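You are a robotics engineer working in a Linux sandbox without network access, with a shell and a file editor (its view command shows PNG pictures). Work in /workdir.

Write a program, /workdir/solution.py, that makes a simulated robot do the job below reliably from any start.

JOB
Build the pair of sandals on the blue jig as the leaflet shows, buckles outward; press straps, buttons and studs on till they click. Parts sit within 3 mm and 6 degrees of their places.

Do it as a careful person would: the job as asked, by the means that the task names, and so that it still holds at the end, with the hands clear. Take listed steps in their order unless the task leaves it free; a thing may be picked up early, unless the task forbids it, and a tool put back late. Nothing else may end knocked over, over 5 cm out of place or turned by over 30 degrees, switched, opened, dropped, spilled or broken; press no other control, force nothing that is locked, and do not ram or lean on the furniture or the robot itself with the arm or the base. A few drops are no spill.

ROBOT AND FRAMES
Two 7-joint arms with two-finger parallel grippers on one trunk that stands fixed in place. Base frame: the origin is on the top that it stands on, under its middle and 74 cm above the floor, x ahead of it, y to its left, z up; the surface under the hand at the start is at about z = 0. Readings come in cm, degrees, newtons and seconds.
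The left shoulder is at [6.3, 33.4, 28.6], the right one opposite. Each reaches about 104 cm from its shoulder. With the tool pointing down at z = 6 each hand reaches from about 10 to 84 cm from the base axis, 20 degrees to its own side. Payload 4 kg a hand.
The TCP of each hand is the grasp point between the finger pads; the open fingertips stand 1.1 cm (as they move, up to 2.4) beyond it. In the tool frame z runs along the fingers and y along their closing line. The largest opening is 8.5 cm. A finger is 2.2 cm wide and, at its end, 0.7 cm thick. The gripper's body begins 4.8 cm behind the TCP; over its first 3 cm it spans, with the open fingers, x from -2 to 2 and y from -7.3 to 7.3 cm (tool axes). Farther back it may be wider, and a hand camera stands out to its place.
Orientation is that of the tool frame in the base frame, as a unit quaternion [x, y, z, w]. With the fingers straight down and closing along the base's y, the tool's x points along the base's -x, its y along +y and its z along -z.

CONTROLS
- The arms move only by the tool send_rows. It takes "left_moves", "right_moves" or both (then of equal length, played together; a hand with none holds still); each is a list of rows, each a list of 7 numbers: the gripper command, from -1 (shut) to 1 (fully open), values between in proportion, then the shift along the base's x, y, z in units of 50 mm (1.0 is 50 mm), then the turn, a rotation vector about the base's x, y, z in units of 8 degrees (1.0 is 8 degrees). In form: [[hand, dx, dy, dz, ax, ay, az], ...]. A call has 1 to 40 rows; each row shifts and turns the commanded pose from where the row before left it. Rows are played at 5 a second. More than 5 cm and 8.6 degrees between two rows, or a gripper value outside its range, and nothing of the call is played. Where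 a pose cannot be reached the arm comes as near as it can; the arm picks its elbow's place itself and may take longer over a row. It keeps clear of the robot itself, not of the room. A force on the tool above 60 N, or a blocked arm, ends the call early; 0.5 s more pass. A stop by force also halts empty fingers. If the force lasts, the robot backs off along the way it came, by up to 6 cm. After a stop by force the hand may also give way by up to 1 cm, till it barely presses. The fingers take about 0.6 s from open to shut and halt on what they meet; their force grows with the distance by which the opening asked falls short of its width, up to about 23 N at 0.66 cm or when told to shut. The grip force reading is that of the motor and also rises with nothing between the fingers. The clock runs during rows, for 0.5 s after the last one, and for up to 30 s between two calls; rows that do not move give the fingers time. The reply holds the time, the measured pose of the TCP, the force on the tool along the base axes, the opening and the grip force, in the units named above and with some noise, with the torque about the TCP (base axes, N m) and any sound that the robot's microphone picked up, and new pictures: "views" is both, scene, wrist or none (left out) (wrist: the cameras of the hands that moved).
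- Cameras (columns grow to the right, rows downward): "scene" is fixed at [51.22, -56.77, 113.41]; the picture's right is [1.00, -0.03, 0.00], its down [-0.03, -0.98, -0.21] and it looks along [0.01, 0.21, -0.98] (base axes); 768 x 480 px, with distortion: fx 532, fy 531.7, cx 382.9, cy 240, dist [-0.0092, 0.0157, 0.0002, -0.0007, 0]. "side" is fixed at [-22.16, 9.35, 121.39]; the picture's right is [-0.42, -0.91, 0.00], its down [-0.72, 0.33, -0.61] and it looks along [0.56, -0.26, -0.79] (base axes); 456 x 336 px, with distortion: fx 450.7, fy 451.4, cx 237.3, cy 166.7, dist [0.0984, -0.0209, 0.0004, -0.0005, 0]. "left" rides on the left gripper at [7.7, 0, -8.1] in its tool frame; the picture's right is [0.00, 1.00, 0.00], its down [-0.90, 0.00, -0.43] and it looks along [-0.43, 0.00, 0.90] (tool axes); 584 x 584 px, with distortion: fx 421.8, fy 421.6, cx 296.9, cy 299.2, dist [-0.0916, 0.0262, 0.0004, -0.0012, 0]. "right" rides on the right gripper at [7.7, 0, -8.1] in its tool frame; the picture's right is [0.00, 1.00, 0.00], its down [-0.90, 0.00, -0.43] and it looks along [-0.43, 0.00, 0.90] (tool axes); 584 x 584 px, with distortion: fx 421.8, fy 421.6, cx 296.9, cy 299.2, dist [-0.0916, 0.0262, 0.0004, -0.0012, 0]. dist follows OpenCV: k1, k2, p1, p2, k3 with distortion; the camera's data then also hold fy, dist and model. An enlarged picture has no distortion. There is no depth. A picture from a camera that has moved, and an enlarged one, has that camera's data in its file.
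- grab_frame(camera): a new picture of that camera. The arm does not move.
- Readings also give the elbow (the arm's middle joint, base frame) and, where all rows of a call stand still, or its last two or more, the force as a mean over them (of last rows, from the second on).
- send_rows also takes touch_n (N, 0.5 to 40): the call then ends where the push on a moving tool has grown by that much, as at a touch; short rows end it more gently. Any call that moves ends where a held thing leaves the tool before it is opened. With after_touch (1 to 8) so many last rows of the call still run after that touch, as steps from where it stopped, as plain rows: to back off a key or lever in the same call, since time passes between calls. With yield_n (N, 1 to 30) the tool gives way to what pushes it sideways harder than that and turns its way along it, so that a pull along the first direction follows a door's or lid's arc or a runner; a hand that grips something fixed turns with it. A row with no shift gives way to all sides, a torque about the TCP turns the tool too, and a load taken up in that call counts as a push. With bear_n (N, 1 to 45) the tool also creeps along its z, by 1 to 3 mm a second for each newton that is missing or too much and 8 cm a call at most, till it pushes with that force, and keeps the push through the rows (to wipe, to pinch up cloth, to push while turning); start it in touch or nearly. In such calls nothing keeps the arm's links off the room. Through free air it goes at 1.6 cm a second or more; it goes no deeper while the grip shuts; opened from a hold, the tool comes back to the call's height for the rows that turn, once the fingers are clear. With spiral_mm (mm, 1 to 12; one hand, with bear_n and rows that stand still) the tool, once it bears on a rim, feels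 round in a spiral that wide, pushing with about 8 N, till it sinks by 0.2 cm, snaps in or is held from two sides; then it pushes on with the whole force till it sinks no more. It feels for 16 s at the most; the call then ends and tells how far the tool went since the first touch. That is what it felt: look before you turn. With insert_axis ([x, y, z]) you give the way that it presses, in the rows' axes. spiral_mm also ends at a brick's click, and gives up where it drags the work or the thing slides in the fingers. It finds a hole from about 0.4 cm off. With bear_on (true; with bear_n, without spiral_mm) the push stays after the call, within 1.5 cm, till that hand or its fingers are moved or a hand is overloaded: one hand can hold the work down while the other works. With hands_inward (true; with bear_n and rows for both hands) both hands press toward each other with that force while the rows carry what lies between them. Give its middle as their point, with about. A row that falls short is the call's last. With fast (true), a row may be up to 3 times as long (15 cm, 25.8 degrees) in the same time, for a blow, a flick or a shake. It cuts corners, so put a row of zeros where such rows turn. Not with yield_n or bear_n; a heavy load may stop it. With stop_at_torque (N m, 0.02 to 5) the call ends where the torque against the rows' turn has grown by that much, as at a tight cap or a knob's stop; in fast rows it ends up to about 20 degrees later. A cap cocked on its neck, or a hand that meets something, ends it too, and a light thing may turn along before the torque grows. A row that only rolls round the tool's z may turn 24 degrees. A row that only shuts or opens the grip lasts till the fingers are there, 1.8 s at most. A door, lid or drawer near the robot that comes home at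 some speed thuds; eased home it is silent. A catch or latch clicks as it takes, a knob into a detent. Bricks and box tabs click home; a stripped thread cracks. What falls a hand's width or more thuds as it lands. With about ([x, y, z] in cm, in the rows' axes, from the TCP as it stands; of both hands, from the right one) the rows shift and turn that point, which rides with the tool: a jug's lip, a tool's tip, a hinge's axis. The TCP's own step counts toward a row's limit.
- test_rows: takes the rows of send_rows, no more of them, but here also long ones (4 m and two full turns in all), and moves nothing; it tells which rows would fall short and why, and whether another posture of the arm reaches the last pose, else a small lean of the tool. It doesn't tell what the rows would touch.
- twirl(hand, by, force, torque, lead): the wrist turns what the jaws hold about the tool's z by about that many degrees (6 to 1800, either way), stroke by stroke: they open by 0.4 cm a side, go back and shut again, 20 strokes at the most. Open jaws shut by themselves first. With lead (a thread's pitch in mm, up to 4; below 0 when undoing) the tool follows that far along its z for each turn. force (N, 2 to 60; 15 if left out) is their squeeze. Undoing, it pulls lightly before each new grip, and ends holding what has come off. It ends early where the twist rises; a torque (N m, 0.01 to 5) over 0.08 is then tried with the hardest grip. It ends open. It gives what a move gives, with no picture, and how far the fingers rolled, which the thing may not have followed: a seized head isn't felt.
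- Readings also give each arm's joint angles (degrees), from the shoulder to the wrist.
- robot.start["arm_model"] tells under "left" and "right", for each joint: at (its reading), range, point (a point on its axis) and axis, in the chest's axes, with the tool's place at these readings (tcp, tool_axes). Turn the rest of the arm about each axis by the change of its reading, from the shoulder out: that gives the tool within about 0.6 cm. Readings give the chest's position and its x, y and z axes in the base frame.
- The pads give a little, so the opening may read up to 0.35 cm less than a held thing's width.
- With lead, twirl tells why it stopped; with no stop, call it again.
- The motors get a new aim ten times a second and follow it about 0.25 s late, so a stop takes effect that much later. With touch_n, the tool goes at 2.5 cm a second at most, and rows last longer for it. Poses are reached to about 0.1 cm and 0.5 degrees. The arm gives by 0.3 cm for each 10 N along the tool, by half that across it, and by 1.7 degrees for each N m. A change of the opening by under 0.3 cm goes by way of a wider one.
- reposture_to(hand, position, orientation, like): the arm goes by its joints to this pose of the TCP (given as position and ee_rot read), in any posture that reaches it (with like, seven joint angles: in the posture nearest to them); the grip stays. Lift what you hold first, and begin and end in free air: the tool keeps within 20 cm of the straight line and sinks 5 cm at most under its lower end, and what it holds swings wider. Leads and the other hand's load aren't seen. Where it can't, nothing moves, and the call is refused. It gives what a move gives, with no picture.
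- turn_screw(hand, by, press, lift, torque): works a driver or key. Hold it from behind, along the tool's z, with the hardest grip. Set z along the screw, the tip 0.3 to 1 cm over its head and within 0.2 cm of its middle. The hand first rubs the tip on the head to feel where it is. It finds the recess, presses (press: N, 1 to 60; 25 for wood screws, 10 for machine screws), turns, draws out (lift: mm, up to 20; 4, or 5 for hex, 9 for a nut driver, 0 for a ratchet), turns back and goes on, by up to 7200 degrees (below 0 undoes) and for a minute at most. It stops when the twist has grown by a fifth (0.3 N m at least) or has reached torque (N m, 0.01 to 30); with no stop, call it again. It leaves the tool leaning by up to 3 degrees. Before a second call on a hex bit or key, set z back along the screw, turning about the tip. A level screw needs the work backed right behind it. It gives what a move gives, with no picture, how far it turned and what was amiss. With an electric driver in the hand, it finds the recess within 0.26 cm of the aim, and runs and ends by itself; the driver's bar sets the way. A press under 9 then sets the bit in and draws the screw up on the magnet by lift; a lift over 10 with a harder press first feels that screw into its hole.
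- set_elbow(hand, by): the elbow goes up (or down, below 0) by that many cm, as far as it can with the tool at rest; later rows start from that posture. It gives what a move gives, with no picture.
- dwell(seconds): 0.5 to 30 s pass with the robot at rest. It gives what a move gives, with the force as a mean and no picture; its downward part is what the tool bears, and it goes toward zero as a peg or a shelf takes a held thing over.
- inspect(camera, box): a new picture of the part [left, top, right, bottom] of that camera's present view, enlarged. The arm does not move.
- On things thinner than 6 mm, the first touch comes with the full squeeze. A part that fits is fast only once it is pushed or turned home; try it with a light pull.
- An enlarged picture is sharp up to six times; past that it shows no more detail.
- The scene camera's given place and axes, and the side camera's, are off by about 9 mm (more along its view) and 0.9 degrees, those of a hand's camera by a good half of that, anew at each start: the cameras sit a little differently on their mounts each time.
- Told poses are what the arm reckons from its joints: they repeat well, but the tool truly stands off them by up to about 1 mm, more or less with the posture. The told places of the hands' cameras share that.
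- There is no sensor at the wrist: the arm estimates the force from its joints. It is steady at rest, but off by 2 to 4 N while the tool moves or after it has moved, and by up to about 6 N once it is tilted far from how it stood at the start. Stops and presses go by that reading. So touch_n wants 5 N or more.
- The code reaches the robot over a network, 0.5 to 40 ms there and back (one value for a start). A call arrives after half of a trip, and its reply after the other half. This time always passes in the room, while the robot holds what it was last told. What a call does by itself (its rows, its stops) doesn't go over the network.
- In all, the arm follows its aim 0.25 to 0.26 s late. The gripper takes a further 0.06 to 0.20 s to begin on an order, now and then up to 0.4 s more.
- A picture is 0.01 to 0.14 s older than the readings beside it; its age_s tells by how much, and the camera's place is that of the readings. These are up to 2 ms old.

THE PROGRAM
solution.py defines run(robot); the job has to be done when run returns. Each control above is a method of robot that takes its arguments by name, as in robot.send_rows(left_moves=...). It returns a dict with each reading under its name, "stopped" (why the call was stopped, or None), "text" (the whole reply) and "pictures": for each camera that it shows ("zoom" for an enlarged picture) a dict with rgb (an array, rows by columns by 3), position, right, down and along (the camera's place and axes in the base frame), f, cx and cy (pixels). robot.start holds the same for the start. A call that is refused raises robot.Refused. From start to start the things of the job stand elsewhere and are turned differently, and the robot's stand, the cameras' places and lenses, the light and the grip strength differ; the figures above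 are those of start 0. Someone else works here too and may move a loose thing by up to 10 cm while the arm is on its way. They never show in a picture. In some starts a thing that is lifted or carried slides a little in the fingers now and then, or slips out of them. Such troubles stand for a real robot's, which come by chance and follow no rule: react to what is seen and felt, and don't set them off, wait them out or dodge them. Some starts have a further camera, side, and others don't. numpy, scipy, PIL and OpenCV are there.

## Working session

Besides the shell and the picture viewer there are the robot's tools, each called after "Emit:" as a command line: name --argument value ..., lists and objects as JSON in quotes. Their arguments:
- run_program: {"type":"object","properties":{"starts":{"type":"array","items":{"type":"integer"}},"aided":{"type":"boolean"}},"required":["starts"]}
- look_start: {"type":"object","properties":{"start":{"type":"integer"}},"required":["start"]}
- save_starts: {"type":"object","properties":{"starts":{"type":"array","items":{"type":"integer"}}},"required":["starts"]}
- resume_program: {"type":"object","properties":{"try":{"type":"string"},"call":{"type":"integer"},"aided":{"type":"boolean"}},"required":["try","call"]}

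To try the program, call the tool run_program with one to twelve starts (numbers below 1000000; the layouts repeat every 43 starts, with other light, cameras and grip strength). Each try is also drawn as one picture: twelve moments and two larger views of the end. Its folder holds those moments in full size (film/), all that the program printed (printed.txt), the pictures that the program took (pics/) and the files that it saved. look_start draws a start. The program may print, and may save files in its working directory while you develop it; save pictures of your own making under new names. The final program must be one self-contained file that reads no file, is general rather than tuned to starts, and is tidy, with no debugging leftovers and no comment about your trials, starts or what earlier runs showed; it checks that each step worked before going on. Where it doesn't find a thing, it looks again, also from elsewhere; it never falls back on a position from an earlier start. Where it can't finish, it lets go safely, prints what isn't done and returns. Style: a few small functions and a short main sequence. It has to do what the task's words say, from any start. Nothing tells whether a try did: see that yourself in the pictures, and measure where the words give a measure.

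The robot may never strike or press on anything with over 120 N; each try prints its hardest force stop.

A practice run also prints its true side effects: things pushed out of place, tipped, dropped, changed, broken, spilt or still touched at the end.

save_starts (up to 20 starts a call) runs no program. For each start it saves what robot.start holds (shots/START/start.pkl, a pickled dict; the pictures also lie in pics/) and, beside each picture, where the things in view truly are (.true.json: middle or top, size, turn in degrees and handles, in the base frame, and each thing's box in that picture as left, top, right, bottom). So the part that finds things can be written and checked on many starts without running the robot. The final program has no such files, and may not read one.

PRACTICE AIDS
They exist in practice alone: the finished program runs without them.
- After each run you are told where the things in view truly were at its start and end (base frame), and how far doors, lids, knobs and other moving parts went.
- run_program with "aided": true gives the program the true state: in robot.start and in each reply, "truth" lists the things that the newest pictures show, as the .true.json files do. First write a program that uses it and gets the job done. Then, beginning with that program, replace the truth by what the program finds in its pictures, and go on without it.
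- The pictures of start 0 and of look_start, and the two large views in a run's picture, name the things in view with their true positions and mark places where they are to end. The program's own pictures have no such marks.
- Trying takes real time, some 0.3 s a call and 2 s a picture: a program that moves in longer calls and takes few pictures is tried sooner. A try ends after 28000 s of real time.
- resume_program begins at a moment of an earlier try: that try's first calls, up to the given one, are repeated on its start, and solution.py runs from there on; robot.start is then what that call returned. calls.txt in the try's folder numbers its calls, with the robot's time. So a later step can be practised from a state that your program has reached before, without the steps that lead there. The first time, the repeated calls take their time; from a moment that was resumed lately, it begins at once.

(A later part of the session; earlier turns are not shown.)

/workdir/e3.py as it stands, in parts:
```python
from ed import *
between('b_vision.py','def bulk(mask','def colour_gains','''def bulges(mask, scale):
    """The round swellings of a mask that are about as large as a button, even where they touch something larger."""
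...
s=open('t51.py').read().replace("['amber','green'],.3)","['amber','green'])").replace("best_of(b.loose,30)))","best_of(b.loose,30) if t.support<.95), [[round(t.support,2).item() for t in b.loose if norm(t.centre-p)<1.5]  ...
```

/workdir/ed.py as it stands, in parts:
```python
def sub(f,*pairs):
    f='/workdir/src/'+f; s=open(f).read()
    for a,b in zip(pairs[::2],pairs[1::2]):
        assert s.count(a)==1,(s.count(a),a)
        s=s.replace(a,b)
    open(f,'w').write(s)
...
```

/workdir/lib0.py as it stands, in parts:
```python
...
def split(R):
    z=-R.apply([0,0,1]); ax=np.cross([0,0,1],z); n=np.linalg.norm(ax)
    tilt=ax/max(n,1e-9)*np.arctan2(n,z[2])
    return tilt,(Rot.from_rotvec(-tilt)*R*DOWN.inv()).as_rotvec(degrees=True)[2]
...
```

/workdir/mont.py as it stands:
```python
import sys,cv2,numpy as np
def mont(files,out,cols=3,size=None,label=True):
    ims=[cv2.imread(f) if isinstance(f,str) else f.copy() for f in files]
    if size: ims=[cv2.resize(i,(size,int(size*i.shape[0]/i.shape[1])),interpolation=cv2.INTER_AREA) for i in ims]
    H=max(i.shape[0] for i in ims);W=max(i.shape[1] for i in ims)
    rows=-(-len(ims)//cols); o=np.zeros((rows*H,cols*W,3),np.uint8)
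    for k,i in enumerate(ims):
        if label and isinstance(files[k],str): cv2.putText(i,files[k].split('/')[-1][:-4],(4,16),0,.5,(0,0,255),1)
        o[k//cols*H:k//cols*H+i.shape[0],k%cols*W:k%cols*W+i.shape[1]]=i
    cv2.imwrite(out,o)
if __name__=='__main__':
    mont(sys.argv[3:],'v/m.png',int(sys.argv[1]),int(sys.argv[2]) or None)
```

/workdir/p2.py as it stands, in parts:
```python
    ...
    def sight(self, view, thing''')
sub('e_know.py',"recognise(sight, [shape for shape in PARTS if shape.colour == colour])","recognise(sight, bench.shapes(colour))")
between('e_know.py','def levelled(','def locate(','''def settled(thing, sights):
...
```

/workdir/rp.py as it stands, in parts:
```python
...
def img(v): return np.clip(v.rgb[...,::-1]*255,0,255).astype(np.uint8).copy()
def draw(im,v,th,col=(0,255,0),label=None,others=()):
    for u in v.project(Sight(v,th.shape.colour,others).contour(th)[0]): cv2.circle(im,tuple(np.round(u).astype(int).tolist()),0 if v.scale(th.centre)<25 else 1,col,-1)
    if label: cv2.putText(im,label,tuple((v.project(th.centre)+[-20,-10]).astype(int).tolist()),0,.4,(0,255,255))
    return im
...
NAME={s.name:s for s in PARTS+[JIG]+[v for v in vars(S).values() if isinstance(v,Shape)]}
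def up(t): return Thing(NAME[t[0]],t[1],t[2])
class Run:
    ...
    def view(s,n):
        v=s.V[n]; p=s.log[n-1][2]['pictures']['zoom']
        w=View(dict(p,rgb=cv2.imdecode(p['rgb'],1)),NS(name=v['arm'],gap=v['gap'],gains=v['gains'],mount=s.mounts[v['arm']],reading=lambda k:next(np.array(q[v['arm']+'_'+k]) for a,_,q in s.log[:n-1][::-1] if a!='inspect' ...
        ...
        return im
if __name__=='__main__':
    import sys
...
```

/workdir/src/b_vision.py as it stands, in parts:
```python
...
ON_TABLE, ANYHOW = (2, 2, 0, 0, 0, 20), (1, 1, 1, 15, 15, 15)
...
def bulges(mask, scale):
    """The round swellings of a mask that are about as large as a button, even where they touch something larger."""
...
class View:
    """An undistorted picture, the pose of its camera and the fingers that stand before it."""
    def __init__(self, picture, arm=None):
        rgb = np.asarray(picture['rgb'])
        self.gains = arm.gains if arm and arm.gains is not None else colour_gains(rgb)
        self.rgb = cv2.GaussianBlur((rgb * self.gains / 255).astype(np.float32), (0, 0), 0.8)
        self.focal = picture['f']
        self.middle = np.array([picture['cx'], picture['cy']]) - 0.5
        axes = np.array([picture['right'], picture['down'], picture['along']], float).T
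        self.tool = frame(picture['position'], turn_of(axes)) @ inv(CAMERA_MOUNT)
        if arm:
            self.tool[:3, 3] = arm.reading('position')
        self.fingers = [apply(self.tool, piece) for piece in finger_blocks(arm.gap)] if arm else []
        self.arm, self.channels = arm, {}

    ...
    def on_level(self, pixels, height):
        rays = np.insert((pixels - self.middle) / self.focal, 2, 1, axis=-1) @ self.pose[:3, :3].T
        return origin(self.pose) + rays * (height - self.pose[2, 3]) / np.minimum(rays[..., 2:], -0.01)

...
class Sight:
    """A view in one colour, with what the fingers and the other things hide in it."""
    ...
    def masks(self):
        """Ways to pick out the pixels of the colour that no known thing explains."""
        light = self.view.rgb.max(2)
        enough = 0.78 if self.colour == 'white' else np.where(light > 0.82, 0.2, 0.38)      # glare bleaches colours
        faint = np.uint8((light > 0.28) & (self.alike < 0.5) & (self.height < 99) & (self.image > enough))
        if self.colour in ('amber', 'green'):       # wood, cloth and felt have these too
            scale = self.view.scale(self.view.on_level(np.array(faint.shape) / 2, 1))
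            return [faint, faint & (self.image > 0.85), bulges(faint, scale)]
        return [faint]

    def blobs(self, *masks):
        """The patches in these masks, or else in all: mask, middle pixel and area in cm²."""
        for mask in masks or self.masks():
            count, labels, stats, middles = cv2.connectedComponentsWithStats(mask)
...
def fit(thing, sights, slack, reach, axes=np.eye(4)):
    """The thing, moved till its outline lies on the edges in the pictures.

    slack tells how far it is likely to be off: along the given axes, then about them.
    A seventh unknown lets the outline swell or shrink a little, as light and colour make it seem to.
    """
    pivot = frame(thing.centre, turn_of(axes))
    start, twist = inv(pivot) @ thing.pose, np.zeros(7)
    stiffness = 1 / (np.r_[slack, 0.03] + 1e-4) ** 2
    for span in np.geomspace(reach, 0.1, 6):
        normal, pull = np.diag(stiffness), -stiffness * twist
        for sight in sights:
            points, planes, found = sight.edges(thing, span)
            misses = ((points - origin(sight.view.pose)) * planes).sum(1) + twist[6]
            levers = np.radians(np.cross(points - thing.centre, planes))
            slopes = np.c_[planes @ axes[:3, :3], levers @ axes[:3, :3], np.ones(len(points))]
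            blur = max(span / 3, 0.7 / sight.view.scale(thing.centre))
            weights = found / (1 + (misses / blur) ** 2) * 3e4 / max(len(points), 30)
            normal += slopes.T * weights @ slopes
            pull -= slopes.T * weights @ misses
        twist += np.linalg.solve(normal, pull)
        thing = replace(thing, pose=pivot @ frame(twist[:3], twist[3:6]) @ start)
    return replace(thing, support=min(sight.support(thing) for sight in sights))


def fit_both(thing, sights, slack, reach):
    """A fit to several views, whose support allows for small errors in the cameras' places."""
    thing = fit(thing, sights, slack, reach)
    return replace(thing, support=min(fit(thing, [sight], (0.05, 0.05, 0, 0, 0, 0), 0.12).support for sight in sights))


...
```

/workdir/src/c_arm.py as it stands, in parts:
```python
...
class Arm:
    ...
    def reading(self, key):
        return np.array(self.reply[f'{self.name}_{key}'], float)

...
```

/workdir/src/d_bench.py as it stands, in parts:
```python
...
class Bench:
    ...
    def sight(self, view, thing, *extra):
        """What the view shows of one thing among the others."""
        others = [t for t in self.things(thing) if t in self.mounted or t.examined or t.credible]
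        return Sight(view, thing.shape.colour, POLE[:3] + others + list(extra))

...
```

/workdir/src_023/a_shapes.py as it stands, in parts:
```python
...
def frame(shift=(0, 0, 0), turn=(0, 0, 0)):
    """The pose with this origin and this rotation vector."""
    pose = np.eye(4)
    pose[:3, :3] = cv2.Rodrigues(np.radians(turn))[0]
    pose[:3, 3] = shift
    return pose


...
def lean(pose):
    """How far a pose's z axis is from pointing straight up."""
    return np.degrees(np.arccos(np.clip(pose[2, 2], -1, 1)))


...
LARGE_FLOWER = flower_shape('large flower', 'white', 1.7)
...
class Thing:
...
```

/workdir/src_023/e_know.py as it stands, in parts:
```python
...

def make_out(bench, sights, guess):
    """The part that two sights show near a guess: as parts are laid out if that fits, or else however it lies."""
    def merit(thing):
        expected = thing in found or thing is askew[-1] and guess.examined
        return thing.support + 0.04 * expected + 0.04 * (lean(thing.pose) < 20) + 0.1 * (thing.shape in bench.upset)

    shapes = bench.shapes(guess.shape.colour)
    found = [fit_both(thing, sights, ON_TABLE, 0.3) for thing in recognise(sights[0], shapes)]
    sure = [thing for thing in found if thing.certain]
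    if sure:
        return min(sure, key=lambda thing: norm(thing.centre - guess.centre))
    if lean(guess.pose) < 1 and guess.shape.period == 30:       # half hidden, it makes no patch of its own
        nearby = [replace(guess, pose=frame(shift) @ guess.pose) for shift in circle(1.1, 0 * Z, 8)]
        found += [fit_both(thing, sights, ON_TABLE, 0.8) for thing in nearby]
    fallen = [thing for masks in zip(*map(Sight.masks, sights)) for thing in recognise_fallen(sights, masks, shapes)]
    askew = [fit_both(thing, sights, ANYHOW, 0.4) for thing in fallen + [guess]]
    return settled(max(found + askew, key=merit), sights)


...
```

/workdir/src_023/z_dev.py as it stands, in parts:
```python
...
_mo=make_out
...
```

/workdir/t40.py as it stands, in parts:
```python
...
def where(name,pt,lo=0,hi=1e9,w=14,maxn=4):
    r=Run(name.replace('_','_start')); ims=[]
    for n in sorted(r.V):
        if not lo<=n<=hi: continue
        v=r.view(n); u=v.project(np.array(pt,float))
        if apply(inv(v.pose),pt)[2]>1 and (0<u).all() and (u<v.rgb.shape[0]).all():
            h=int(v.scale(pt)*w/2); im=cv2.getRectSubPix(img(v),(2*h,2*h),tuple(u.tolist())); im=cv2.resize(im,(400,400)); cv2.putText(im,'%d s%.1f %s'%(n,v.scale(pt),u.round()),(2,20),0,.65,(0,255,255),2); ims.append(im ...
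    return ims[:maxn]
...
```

```bash
cd /workdir && cat > t84.py <<'E'
from rp import *
import sys
cases=[]
for d in sorted(glob.glob('runs/0*/fits.pkl')):
    name=d.split('/')[1]
    if name<'016': continue
    try: r=Run(name)
    except Exception as e: continue
    for f in r.fits:
        if f['who']=='make_out' and len(f['sights'])==2 and NAME[f['a'][0]].colour=='white':
            n=f['sights'][0][0]; g=up(f['a'])
            T=[x for x in r.log[n-1][2].get('truth') or [] if x.get('name')=='large flower' and norm(np.array(x['centre'])-g.centre)<4]
            if T and 10<T[0]['tilt']<170:
                cases.append((name,[s[0] for s in f['sights']],T[0]['centre'],T[0]['tilt'])); print(cases[-1],round(f['b'][2],2),(up(f['b']).centre-T[0]['centre']).round(1))
pickle.dump(cases,open('edge.pkl','wb'))
E
python3 t84.py
```

```text
('016_start15', [760, 762], [32.0, -28.1, 1.6], 90) 0.51 [0.2 0.1 0. ]
('016_start15', [766, 768], [32.0, -28.1, 1.6], 90) 0.42 [-0.4 -0.3 -0.1]
('016_start15', [810, 812], [32.0, -28.1, 1.6], 90) 0.8 [ 0.  -0.  -0.2]
('016_start15', [821, 824], [32.0, -28.1, 1.6], 90) 0.79 [ 0.  -0.  -0.2]
('016_start15', [835, 837], [32.0, -28.1, 1.6], 90) 0.82 [ 0.1 -0.  -0.1]
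('016_start23', [566, 569], [42.0, -4.2, 0.8], 160) 0.95 [0. 0. 0.]
('016_start23', [581, 584], [42.0, -4.3, 0.8], 161) 0.95 [0. 0. 0.]
('016_start24', [616, 618], [32.3, 2.3, 0.7], 15) 0.93 [-0.   0.1  0.1]
('017_start12', [200, 202], [38.8, -38.4, 1.6], 90) 0.18 [-0.4 -0.7  0.4]
('017_start14', [201, 203], [54.0, 34.5, 1.6], 90) 0.91 [-0.  -0.1 -0.1]
('017_start14', [245, 247], [56.8, 35.5, 1.6], 90) 0.19 [-0.1 -0.7  0.6]
('017_start2', [225, 227], [54.3, -55.6, 1.6], 90) 0.22 [-0.1  0.3  1. ]
('017_start2', [231, 233], [54.3, -55.6, 1.6], 90) 0.21 [0.3 0.6 0.2]
('017_start2', [263, 265], [54.3, -55.6, 1.6], 90) 0.23 [-0.3 -0.5  0.3]
('017_start2', [299, 301], [54.3, -55.6, 1.6], 90) 0.21 [-0.4 -0.5  0.2]
('017_start21', [209, 211], [51.8, -22.6, 1.6], 90) 0.16 [ 0.  -0.8  0.3]
('017_start26', [207, 209], [36.4, 35.6, 1.6], 90) 0.25 [0.2 0.2 0.3]
('018_start13', [704, 706], [64.9, -30.4, 1.6], 90) 0.86 [-0.2  0.   0.1]
('018_start14', [531, 533], [48.6, 19.6, 1.6], 90) 0.64 [ 0.  -0.  -0.1]
('018_start14', [541, 543], [48.6, 19.6, 1.6], 90) 0.62 [ 0.  -0.  -0.1]
('018_start14', [571, 573], [48.6, 19.6, 1.6], 90) 0.75 [ 0.  -0.  -0.2]
('018_start14', [595, 597], [48.6, 19.6, 1.6], 90) 0.65 [ 0.  -0.  -0.1]
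('018_start14', [613, 615], [48.6, 19.6, 1.6], 90) 0.63 [ 0.   0.  -0.1]
('018_start14', [649, 651], [48.6, 19.6, 1.6], 90) 0.28 [0.4 0.2 0.7]
('018_start14', [686, 688], [48.6, 19.6, 1.6], 90) 0.72 [ 0.1 -0.  -0.1]
('018_start14', [747, 749], [51.8, 9.8, 1.6], 90) 0.28 [-0.2  0.5  0.4]
('018_start14', [753, 755], [51.8, 9.8, 1.6], 90) 0.28 [-0.2  0.1  0.8]
('018_start14', [794, 796], [51.8, 9.8, 1.6], 90) 0.28 [0.  0.5 0.3]
('018_start14', [874, 876], [51.8, 9.8, 1.6], 90) 0.25 [ 0.2 -0.1  1.2]
('018_start2', [502, 504], [82.5, -43.3, 0.8], 19) 0.95 [-0.1 -0.1 -0.1]
('018_start21', [763, 766], [32.9, -12.1, 1.6], 90) 0.76 [-0. -0. -0.]
('018_start5', [601, 603], [47.0, -41.2, 1.6], 90) 0.97 [-0.1 -0.   0. ]
('019_start13', [245, 242], [64.3, -14.5, 1.6], 90) 0.4 [-0.3  0.   0.3]
('023_start44', [538, 536], [55.8, -52.7, 1.6], 90) 0.3 [ 0.3 -0.1 -0.3]
('023_start44', [646, 644], [60.0, -53.3, 1.6], 90) 0.59 [-0.1  0.1 -0.1]
('023_start44', [646, 644], [60.0, -53.3, 1.6], 90) 0.93 [-0.   0.1 -0. ]
('023_start44', [713, 715], [54.4, -51.8, 1.6], 90) 0.12 [0.  0.1 0.4]
('023_start44', [838, 840], [54.4, -51.8, 1.6], 90) 0.16 [-0.4  0.7  1.8]
```

```bash
cd /workdir && cat > t85.py <<'E'
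from rp import *
import sys,time
if not os.path.exists('edge2.pkl'):
    out=[]
    for name,ns,c,tilt in pickle.load(open('edge.pkl','rb')):
        r=Run(name); f=[f for f in r.fits if f['who']=='make_out' and [s[0] for s in f['sights']]==ns][0]
        if any(o[0]==name and o[1]==ns for o in out): continue
        V=[]
        for n in ns:
            v=r.view(n); V.append((r.log[n-1][2]['pictures']['zoom'],dict(name=v.arm.name,gap=v.arm.gap,gains=v.arm.gains,mount=v.arm.mount),v.arm.reading('position')))
        out.append((name,ns,c,tilt,f,V))
    pickle.dump(out,open('edge2.pkl','wb'))
C=pickle.load(open('edge2.pkl','rb'))
def load(c):
    name,ns,cen,tilt,f,V=c; sights=[]
    for (p,a,pos),(n,o) in zip(V,f['sights']):
        v=View(dict(p,rgb=cv2.imdecode(p['rgb'],1)),NS(**a,reading=lambda k:pos)); v.n=n
        sights.append(Sight(v,'white',[up(t) for t in o if t[0] in NAME]))
    g=up(f['a']); g.examined=g.support==1
    return sights,g
if __name__=='__main__':
    ims=[]; k0,k1=map(int,sys.argv[1:3])
    for k,c in list(enumerate(C))[k0:k1]:
        sights,g=load(c); b=NS(shapes=lambda c:[LARGE_FLOWER],upset={LARGE_FLOWER}); t0=time.process_time()
        t=S._mo(b,sights,g); e=t.centre-c[2]; ok=norm(e)<0.3 and abs(min(lean(t.pose),180-lean(t.pose))-min(c[3],180-c[3]))<8
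        print(k,c[0],c[1],'%.2f'%t.support,e.round(1),round(lean(t.pose)),'' if ok else 'BAD','%.1f'%(time.process_time()-t0))
        if not ok or t.support<0.6:
            for s in sights:
                im=draw(img(s.view),s.view,t); m=s.masks()[-1]; im[cv2.morphologyEx(m,cv2.MORPH_GRADIENT,np.ones((2,2)))>0]=(0,0,255); cv2.putText(im,str(k),(5,40),0,1.3,(0,255,255),2); ims.append(im)
    if ims: mont(ims[:24],'v/m.png',6,260)
E
grep -n -A3 "def credible\|def certain" src/a_shapes.py
python3 - <<'E'
from ed import *
sub('b_vision.py',"""        light = self.view.rgb.max(2)
        enough = 0.78 if self.colour == 'white' else np.where(light > 0.82, 0.2, 0.38)      # glare bleaches colours
        faint = np.uint8((light > 0.28) & (self.alike < 0.5) & (self.height < 99) & (self.image > enough))
        if self.colour in ('amber', 'green'):       # wood, cloth and felt have these too
            scale = self.view.scale(self.view.on_level(np.array(faint.shape) / 2, 1))
            return [faint, faint & (self.image > 0.85), bulges(faint, scale)]
        return [faint]
""","""        light = self.view.rgb.max(2)
        scale = self.view.scale(self.view.on_level(np.array(light.shape) / 2, 1))
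        unexplained = np.uint8((light > 0.28) & (self.alike < 0.5) & (self.height < 99))
        enough = 0.78 if self.colour == 'white' else np.where(light > 0.82, 0.2, 0.38)      # glare bleaches colours
        faint = unexplained & (self.image > enough)
        if self.colour in ('amber', 'green'):       # wood, cloth and felt have these too
            return [faint, faint & (self.image > 0.85), bulges(faint, scale)]
        if self.colour == 'white' and scale > 35:   # a face in the shade is hardly lighter than the table
            return [faint, unexplained & (self.image > 1.15 * np.median(self.image))]
        return [faint]
""")
E
sh build.sh; python3 t85.py 0 40
```

```text
319:    def credible(self):
320-        """Whether it fits well enough to count as found."""
321-        easily_mistaken = self.shape.period < 360 and lean(self.pose) > 1
322-        return self.support > (0.4 if self.shape.buckle is not None else 0.66 if easily_mistaken else 0.55)
--
325:    def certain(self):
326-        """Whether it fits so well that nothing else needs to be tried."""
327-        return self.support > {360: 0.65, 60: 0.78, 30: 0.9}[self.shape.period]
328-
0 016_start15 [760, 762] 0.48 [0.1 0.  0.1] 87  8.3
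1 016_start15 [766, 768] 0.40 [-0.4 -0.4 -0.1] 70 BAD 8.4
2 016_start15 [810, 812] 0.77 [-0.  -0.1 -0.1] 89  7.7
3 016_start15 [821, 824] 0.71 [-0.  -0.1 -0.1] 88  7.6
4 016_start15 [835, 837] 0.85 [ 0.1 -0.1 -0. ] 90  7.7
5 016_start23 [566, 569] 0.94 [ 0.1  0.  -0. ] 161  8.6
6 016_start23 [581, 584] 0.98 [0. 0. 0.] 17  7.2
7 016_start24 [616, 618] 0.94 [-0.1  0.1  0.1] 13  8.2
8 017_start12 [200, 202] 0.20 [-0.3 -0.7  0.5] 54 BAD 8.2
9 017_start14 [201, 203] 0.93 [ 0. -0.  0.] 89  7.4
10 017_start14 [245, 247] 0.74 [ 0.  -0.1 -0. ] 90  8.4
11 017_start2 [225, 227] 0.28 [0.2 0.6 0.4] 131 BAD 8.9
12 017_start2 [231, 233] 0.28 [0.2 0.1 1.1] 62 BAD 6.4
13 017_start2 [263, 265] 0.31 [-0.1 -0.2  0.1] 99 BAD 6.5
14 017_start2 [299, 301] 0.23 [-0.4 -0.5  0.2] 125 BAD 9.6
15 017_start21 [209, 211] 0.28 [-0.4 -0.  -0.3] 84 BAD 8.6
16 017_start26 [207, 209] 0.30 [0.1 0.2 0.4] 95 BAD 5.8
17 018_start13 [704, 706] 0.86 [-0.2  0.   0.1] 90  5.9
18 018_start14 [531, 533] 0.62 [ 0.1  0.  -0. ] 90  6.0
19 018_start14 [541, 543] 0.61 [ 0.   0.  -0.1] 90  6.5
20 018_start14 [571, 573] 0.75 [ 0.1 -0.  -0.1] 90  6.7
21 018_start14 [595, 597] 0.64 [ 0.1  0.  -0. ] 90  7.6
22 018_start14 [613, 615] 0.63 [ 0.1  0.  -0.1] 90  7.9
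23 018_start14 [649, 651] 0.31 [0.  0.2 0.1] 77 BAD 6.8
24 018_start14 [686, 688] 0.71 [ 0.1 -0.  -0. ] 90  7.4
25 018_start14 [747, 749] 0.66 [-0.1 -0.1  0.1] 90  6.2
26 018_start14 [753, 755] 0.72 [-0.  -0.1  0.1] 90  7.6
27 018_start14 [794, 796] 0.62 [ 0.  -0.  -0.1] 90  8.3
28 018_start14 [874, 876] 0.59 [-0.  -0.1 -0.1] 90  7.4
29 018_start2 [502, 504] 0.96 [-0.1 -0.1 -0.1] 19  7.1
30 018_start21 [763, 766] 0.54 [-0.  -0.1  0. ] 89  8.1
31 018_start5 [601, 603] 0.97 [-0.1  0.   0.1] 90  7.3
32 019_start13 [245, 242] 0.84 [-0.1 -0.1  0.1] 90  7.8
33 023_start44 [538, 536] 0.98 [-0.  0. -0.] 90  7.8
34 023_start44 [646, 644] 0.94 [ 0.   0.  -0.1] 90  8.8
35 023_start44 [713, 715] 0.87 [-0.1 -0.1  0. ] 90  4.0
36 023_start44 [838, 840] 0.85 [-0.1 -0.1  0. ] 90  7.0
```

View /workdir/v/m.png

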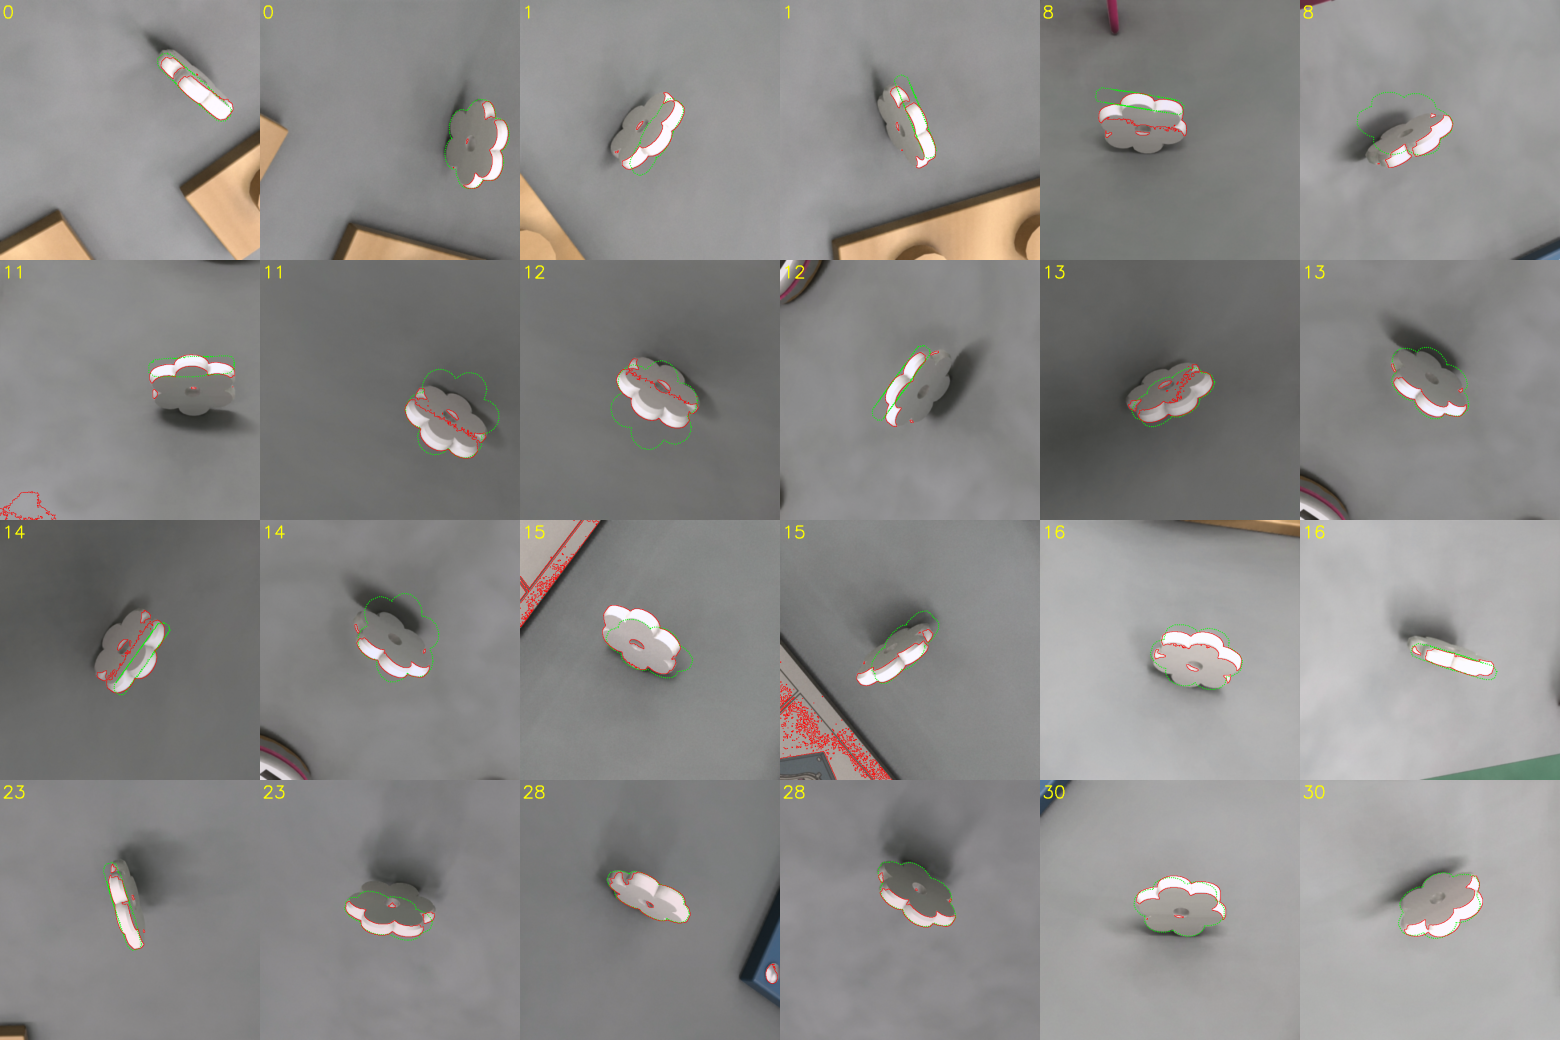

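```bash
cd /workdir && sed -n '312,345p' src/a_shapes.py && python3 - <<'E'
from ed import *
import shutil
sub('b_vision.py',"""        scale = self.view.scale(self.view.on_level(np.array(light.shape) / 2, 1))
        unexplained = np.uint8((light > 0.28) & (self.alike < 0.5) & (self.height < 99))
""","","""        faint = unexplained & (self.image > enough)
        if self.colour in ('amber', 'green'):       # wood, cloth and felt have these too
""","""        faint = np.uint8((light > 0.28) & (self.alike < 0.5) & (self.height < 99) & (self.image > enough))
        if self.colour in ('amber', 'green'):       # wood, cloth and felt have these too
            scale = self.view.scale(self.view.on_level(np.array(faint.shape) / 2, 1))
""","""        if self.colour == 'white' and scale > 35:   # a face in the shade is hardly lighter than the table
            return [faint, unexplained & (self.image > 1.15 * np.median(self.image))]
""","")
sub('e_know.py',"""def make_out(bench, sights, guess):""","""def standing_flowers(sights, guess):
    \"\"\"Ways in which a large flower may stand on edge near a guess. Only its upper rim is sure to look white then.\"\"\"
    rims = [sight.view.on_level(middle, 2.5) for sight in sights for _, middle, area in sight.blobs() if area < 10]
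    for (x, y, _), yaw in product([guess.centre] + rims[:4], range(0, 360, 20)):
        pose = frame((x, y, 1.56), yaw * Z) @ frame(turn=90 * X) @ frame(-LARGE_FLOWER.centre)
        if pose[:3, 2] @ guess.pose[:3, 2] > -0.01:
            yield Thing(LARGE_FLOWER, pose)


def make_out(bench, sights, guess):""","""    fallen = [thing for masks""","""    if LARGE_FLOWER in shapes and LARGE_FLOWER in bench.upset:
        found += [fit_both(thing, sights, ON_TABLE, 0.6) for thing in standing_flowers(sights, guess)]
    fallen = [thing for masks""")
E
sh build.sh; python3 t85.py 0 40
```

```text
class Thing:
    shape: Shape
    pose: np.ndarray
    support: float = 0.0        # the share of its edges that were found where they belong
    examined: bool = False

    @property
    def credible(self):
        """Whether it fits well enough to count as found."""
        easily_mistaken = self.shape.period < 360 and lean(self.pose) > 1
        return self.support > (0.4 if self.shape.buckle is not None else 0.66 if easily_mistaken else 0.55)

    @property
    def certain(self):
        """Whether it fits so well that nothing else needs to be tried."""
        return self.support > {360: 0.65, 60: 0.78, 30: 0.9}[self.shape.period]

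    @property
    def centre(self):
        return apply(self.pose, self.shape.centre)

    @property
    def corners(self):
        return apply(self.pose, self.shape.corners)

    def turned(self, turn):
        return replace(self, pose=frame(self.centre, turn) @ frame(-self.centre) @ self.pose)

    def leaning(self, angle):
        return self.turned((lean(self.pose) - angle) * unit(np.cross(self.pose[:3, 2], Z)))


0 016_start15 [760, 762] 0.48 [ 0. -0. -0.] 90  7.8
1 016_start15 [766, 768] 0.65 [ 0.  -0.1 -0. ] 90  8.4
2 016_start15 [810, 812] 0.75 [-0.  -0.1 -0.1] 91  8.1
3 016_start15 [821, 824] 0.70 [-0.  -0.1 -0.1] 92  5.8
4 016_start15 [835, 837] 0.85 [ 0.1 -0.1 -0. ] 90  5.6
5 016_start23 [566, 569] 0.94 [ 0.1  0.  -0. ] 161  6.0
6 016_start23 [581, 584] 0.97 [0. 0. 0.] 17  5.7
7 016_start24 [616, 618] 0.94 [-0.1  0.1  0.1] 13  7.7
8 017_start12 [200, 202] 0.27 [-0.2  0.2 -0. ] 90  6.1
9 017_start14 [201, 203] 0.92 [ 0.1 -0.1 -0. ] 90  5.8
10 017_start14 [245, 247] 0.28 [ 0.  -0.2 -0. ] 90  5.9
11 017_start2 [225, 227] 0.21 [-0. -0. -0.] 90  6.2
12 017_start2 [231, 233] 0.27 [-0.4  0.  -0. ] 90 BAD 7.8
13 017_start2 [263, 265] 0.30 [-0.3  0.  -0. ] 90 BAD 8.1
14 017_start2 [299, 301] 0.22 [-0.4 -0.  -0. ] 90 BAD 8.0
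15 017_start21 [209, 211] 0.30 [-0.2  0.  -0. ] 90  6.2
16 017_start26 [207, 209] 0.29 [-0.1  0.  -0. ] 90  5.4
17 018_start13 [704, 706] 0.86 [-0.2  0.   0.1] 90  6.7
18 018_start14 [531, 533] 0.62 [ 0.1  0.  -0. ] 90  5.4
19 018_start14 [541, 543] 0.60 [ 0.   0.  -0.1] 90  8.5
20 018_start14 [571, 573] 0.75 [ 0.1  0.  -0.1] 90  7.9
21 018_start14 [595, 597] 0.64 [ 0.1  0.  -0. ] 90  5.5
22 018_start14 [613, 615] 0.63 [ 0.1  0.  -0.1] 90  8.6
23 018_start14 [649, 651] 0.26 [-0.2 -0.2 -0. ] 90 BAD 8.2
24 018_start14 [686, 688] 0.71 [ 0.1 -0.  -0. ] 90  5.4
25 018_start14 [747, 749] 0.28 [-0.2  0.6  0.4] 57 BAD 5.8
26 018_start14 [753, 755] 0.33 [-0.2 -0.2 -0. ] 90  8.1
27 018_start14 [794, 796] 0.29 [0.1 0.5 0.3] 60 BAD 7.5
28 018_start14 [874, 876] 0.26 [ 0.2 -0.1  1.1] 118 BAD 8.7
29 018_start2 [502, 504] 0.96 [-0.1 -0.1 -0.1] 19  8.6
30 018_start21 [763, 766] 0.54 [-0.  -0.1  0. ] 89  6.2
31 018_start5 [601, 603] 0.97 [-0.1  0.   0.1] 90  6.1
32 019_start13 [245, 242] 0.44 [-0.3 -0.1  0.3] 85 BAD 6.9
33 023_start44 [538, 536] 0.28 [ 0.3 -0.2 -0.2] 88 BAD 6.9
34 023_start44 [646, 644] 0.60 [-5.7  1.5 -0. ] 90 BAD 5.4
35 023_start44 [713, 715] 0.62 [-0.1 -0.1 -0. ] 90  2.2
36 023_start44 [838, 840] 0.58 [-0.1 -0.  -0. ] 90  6.7
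```

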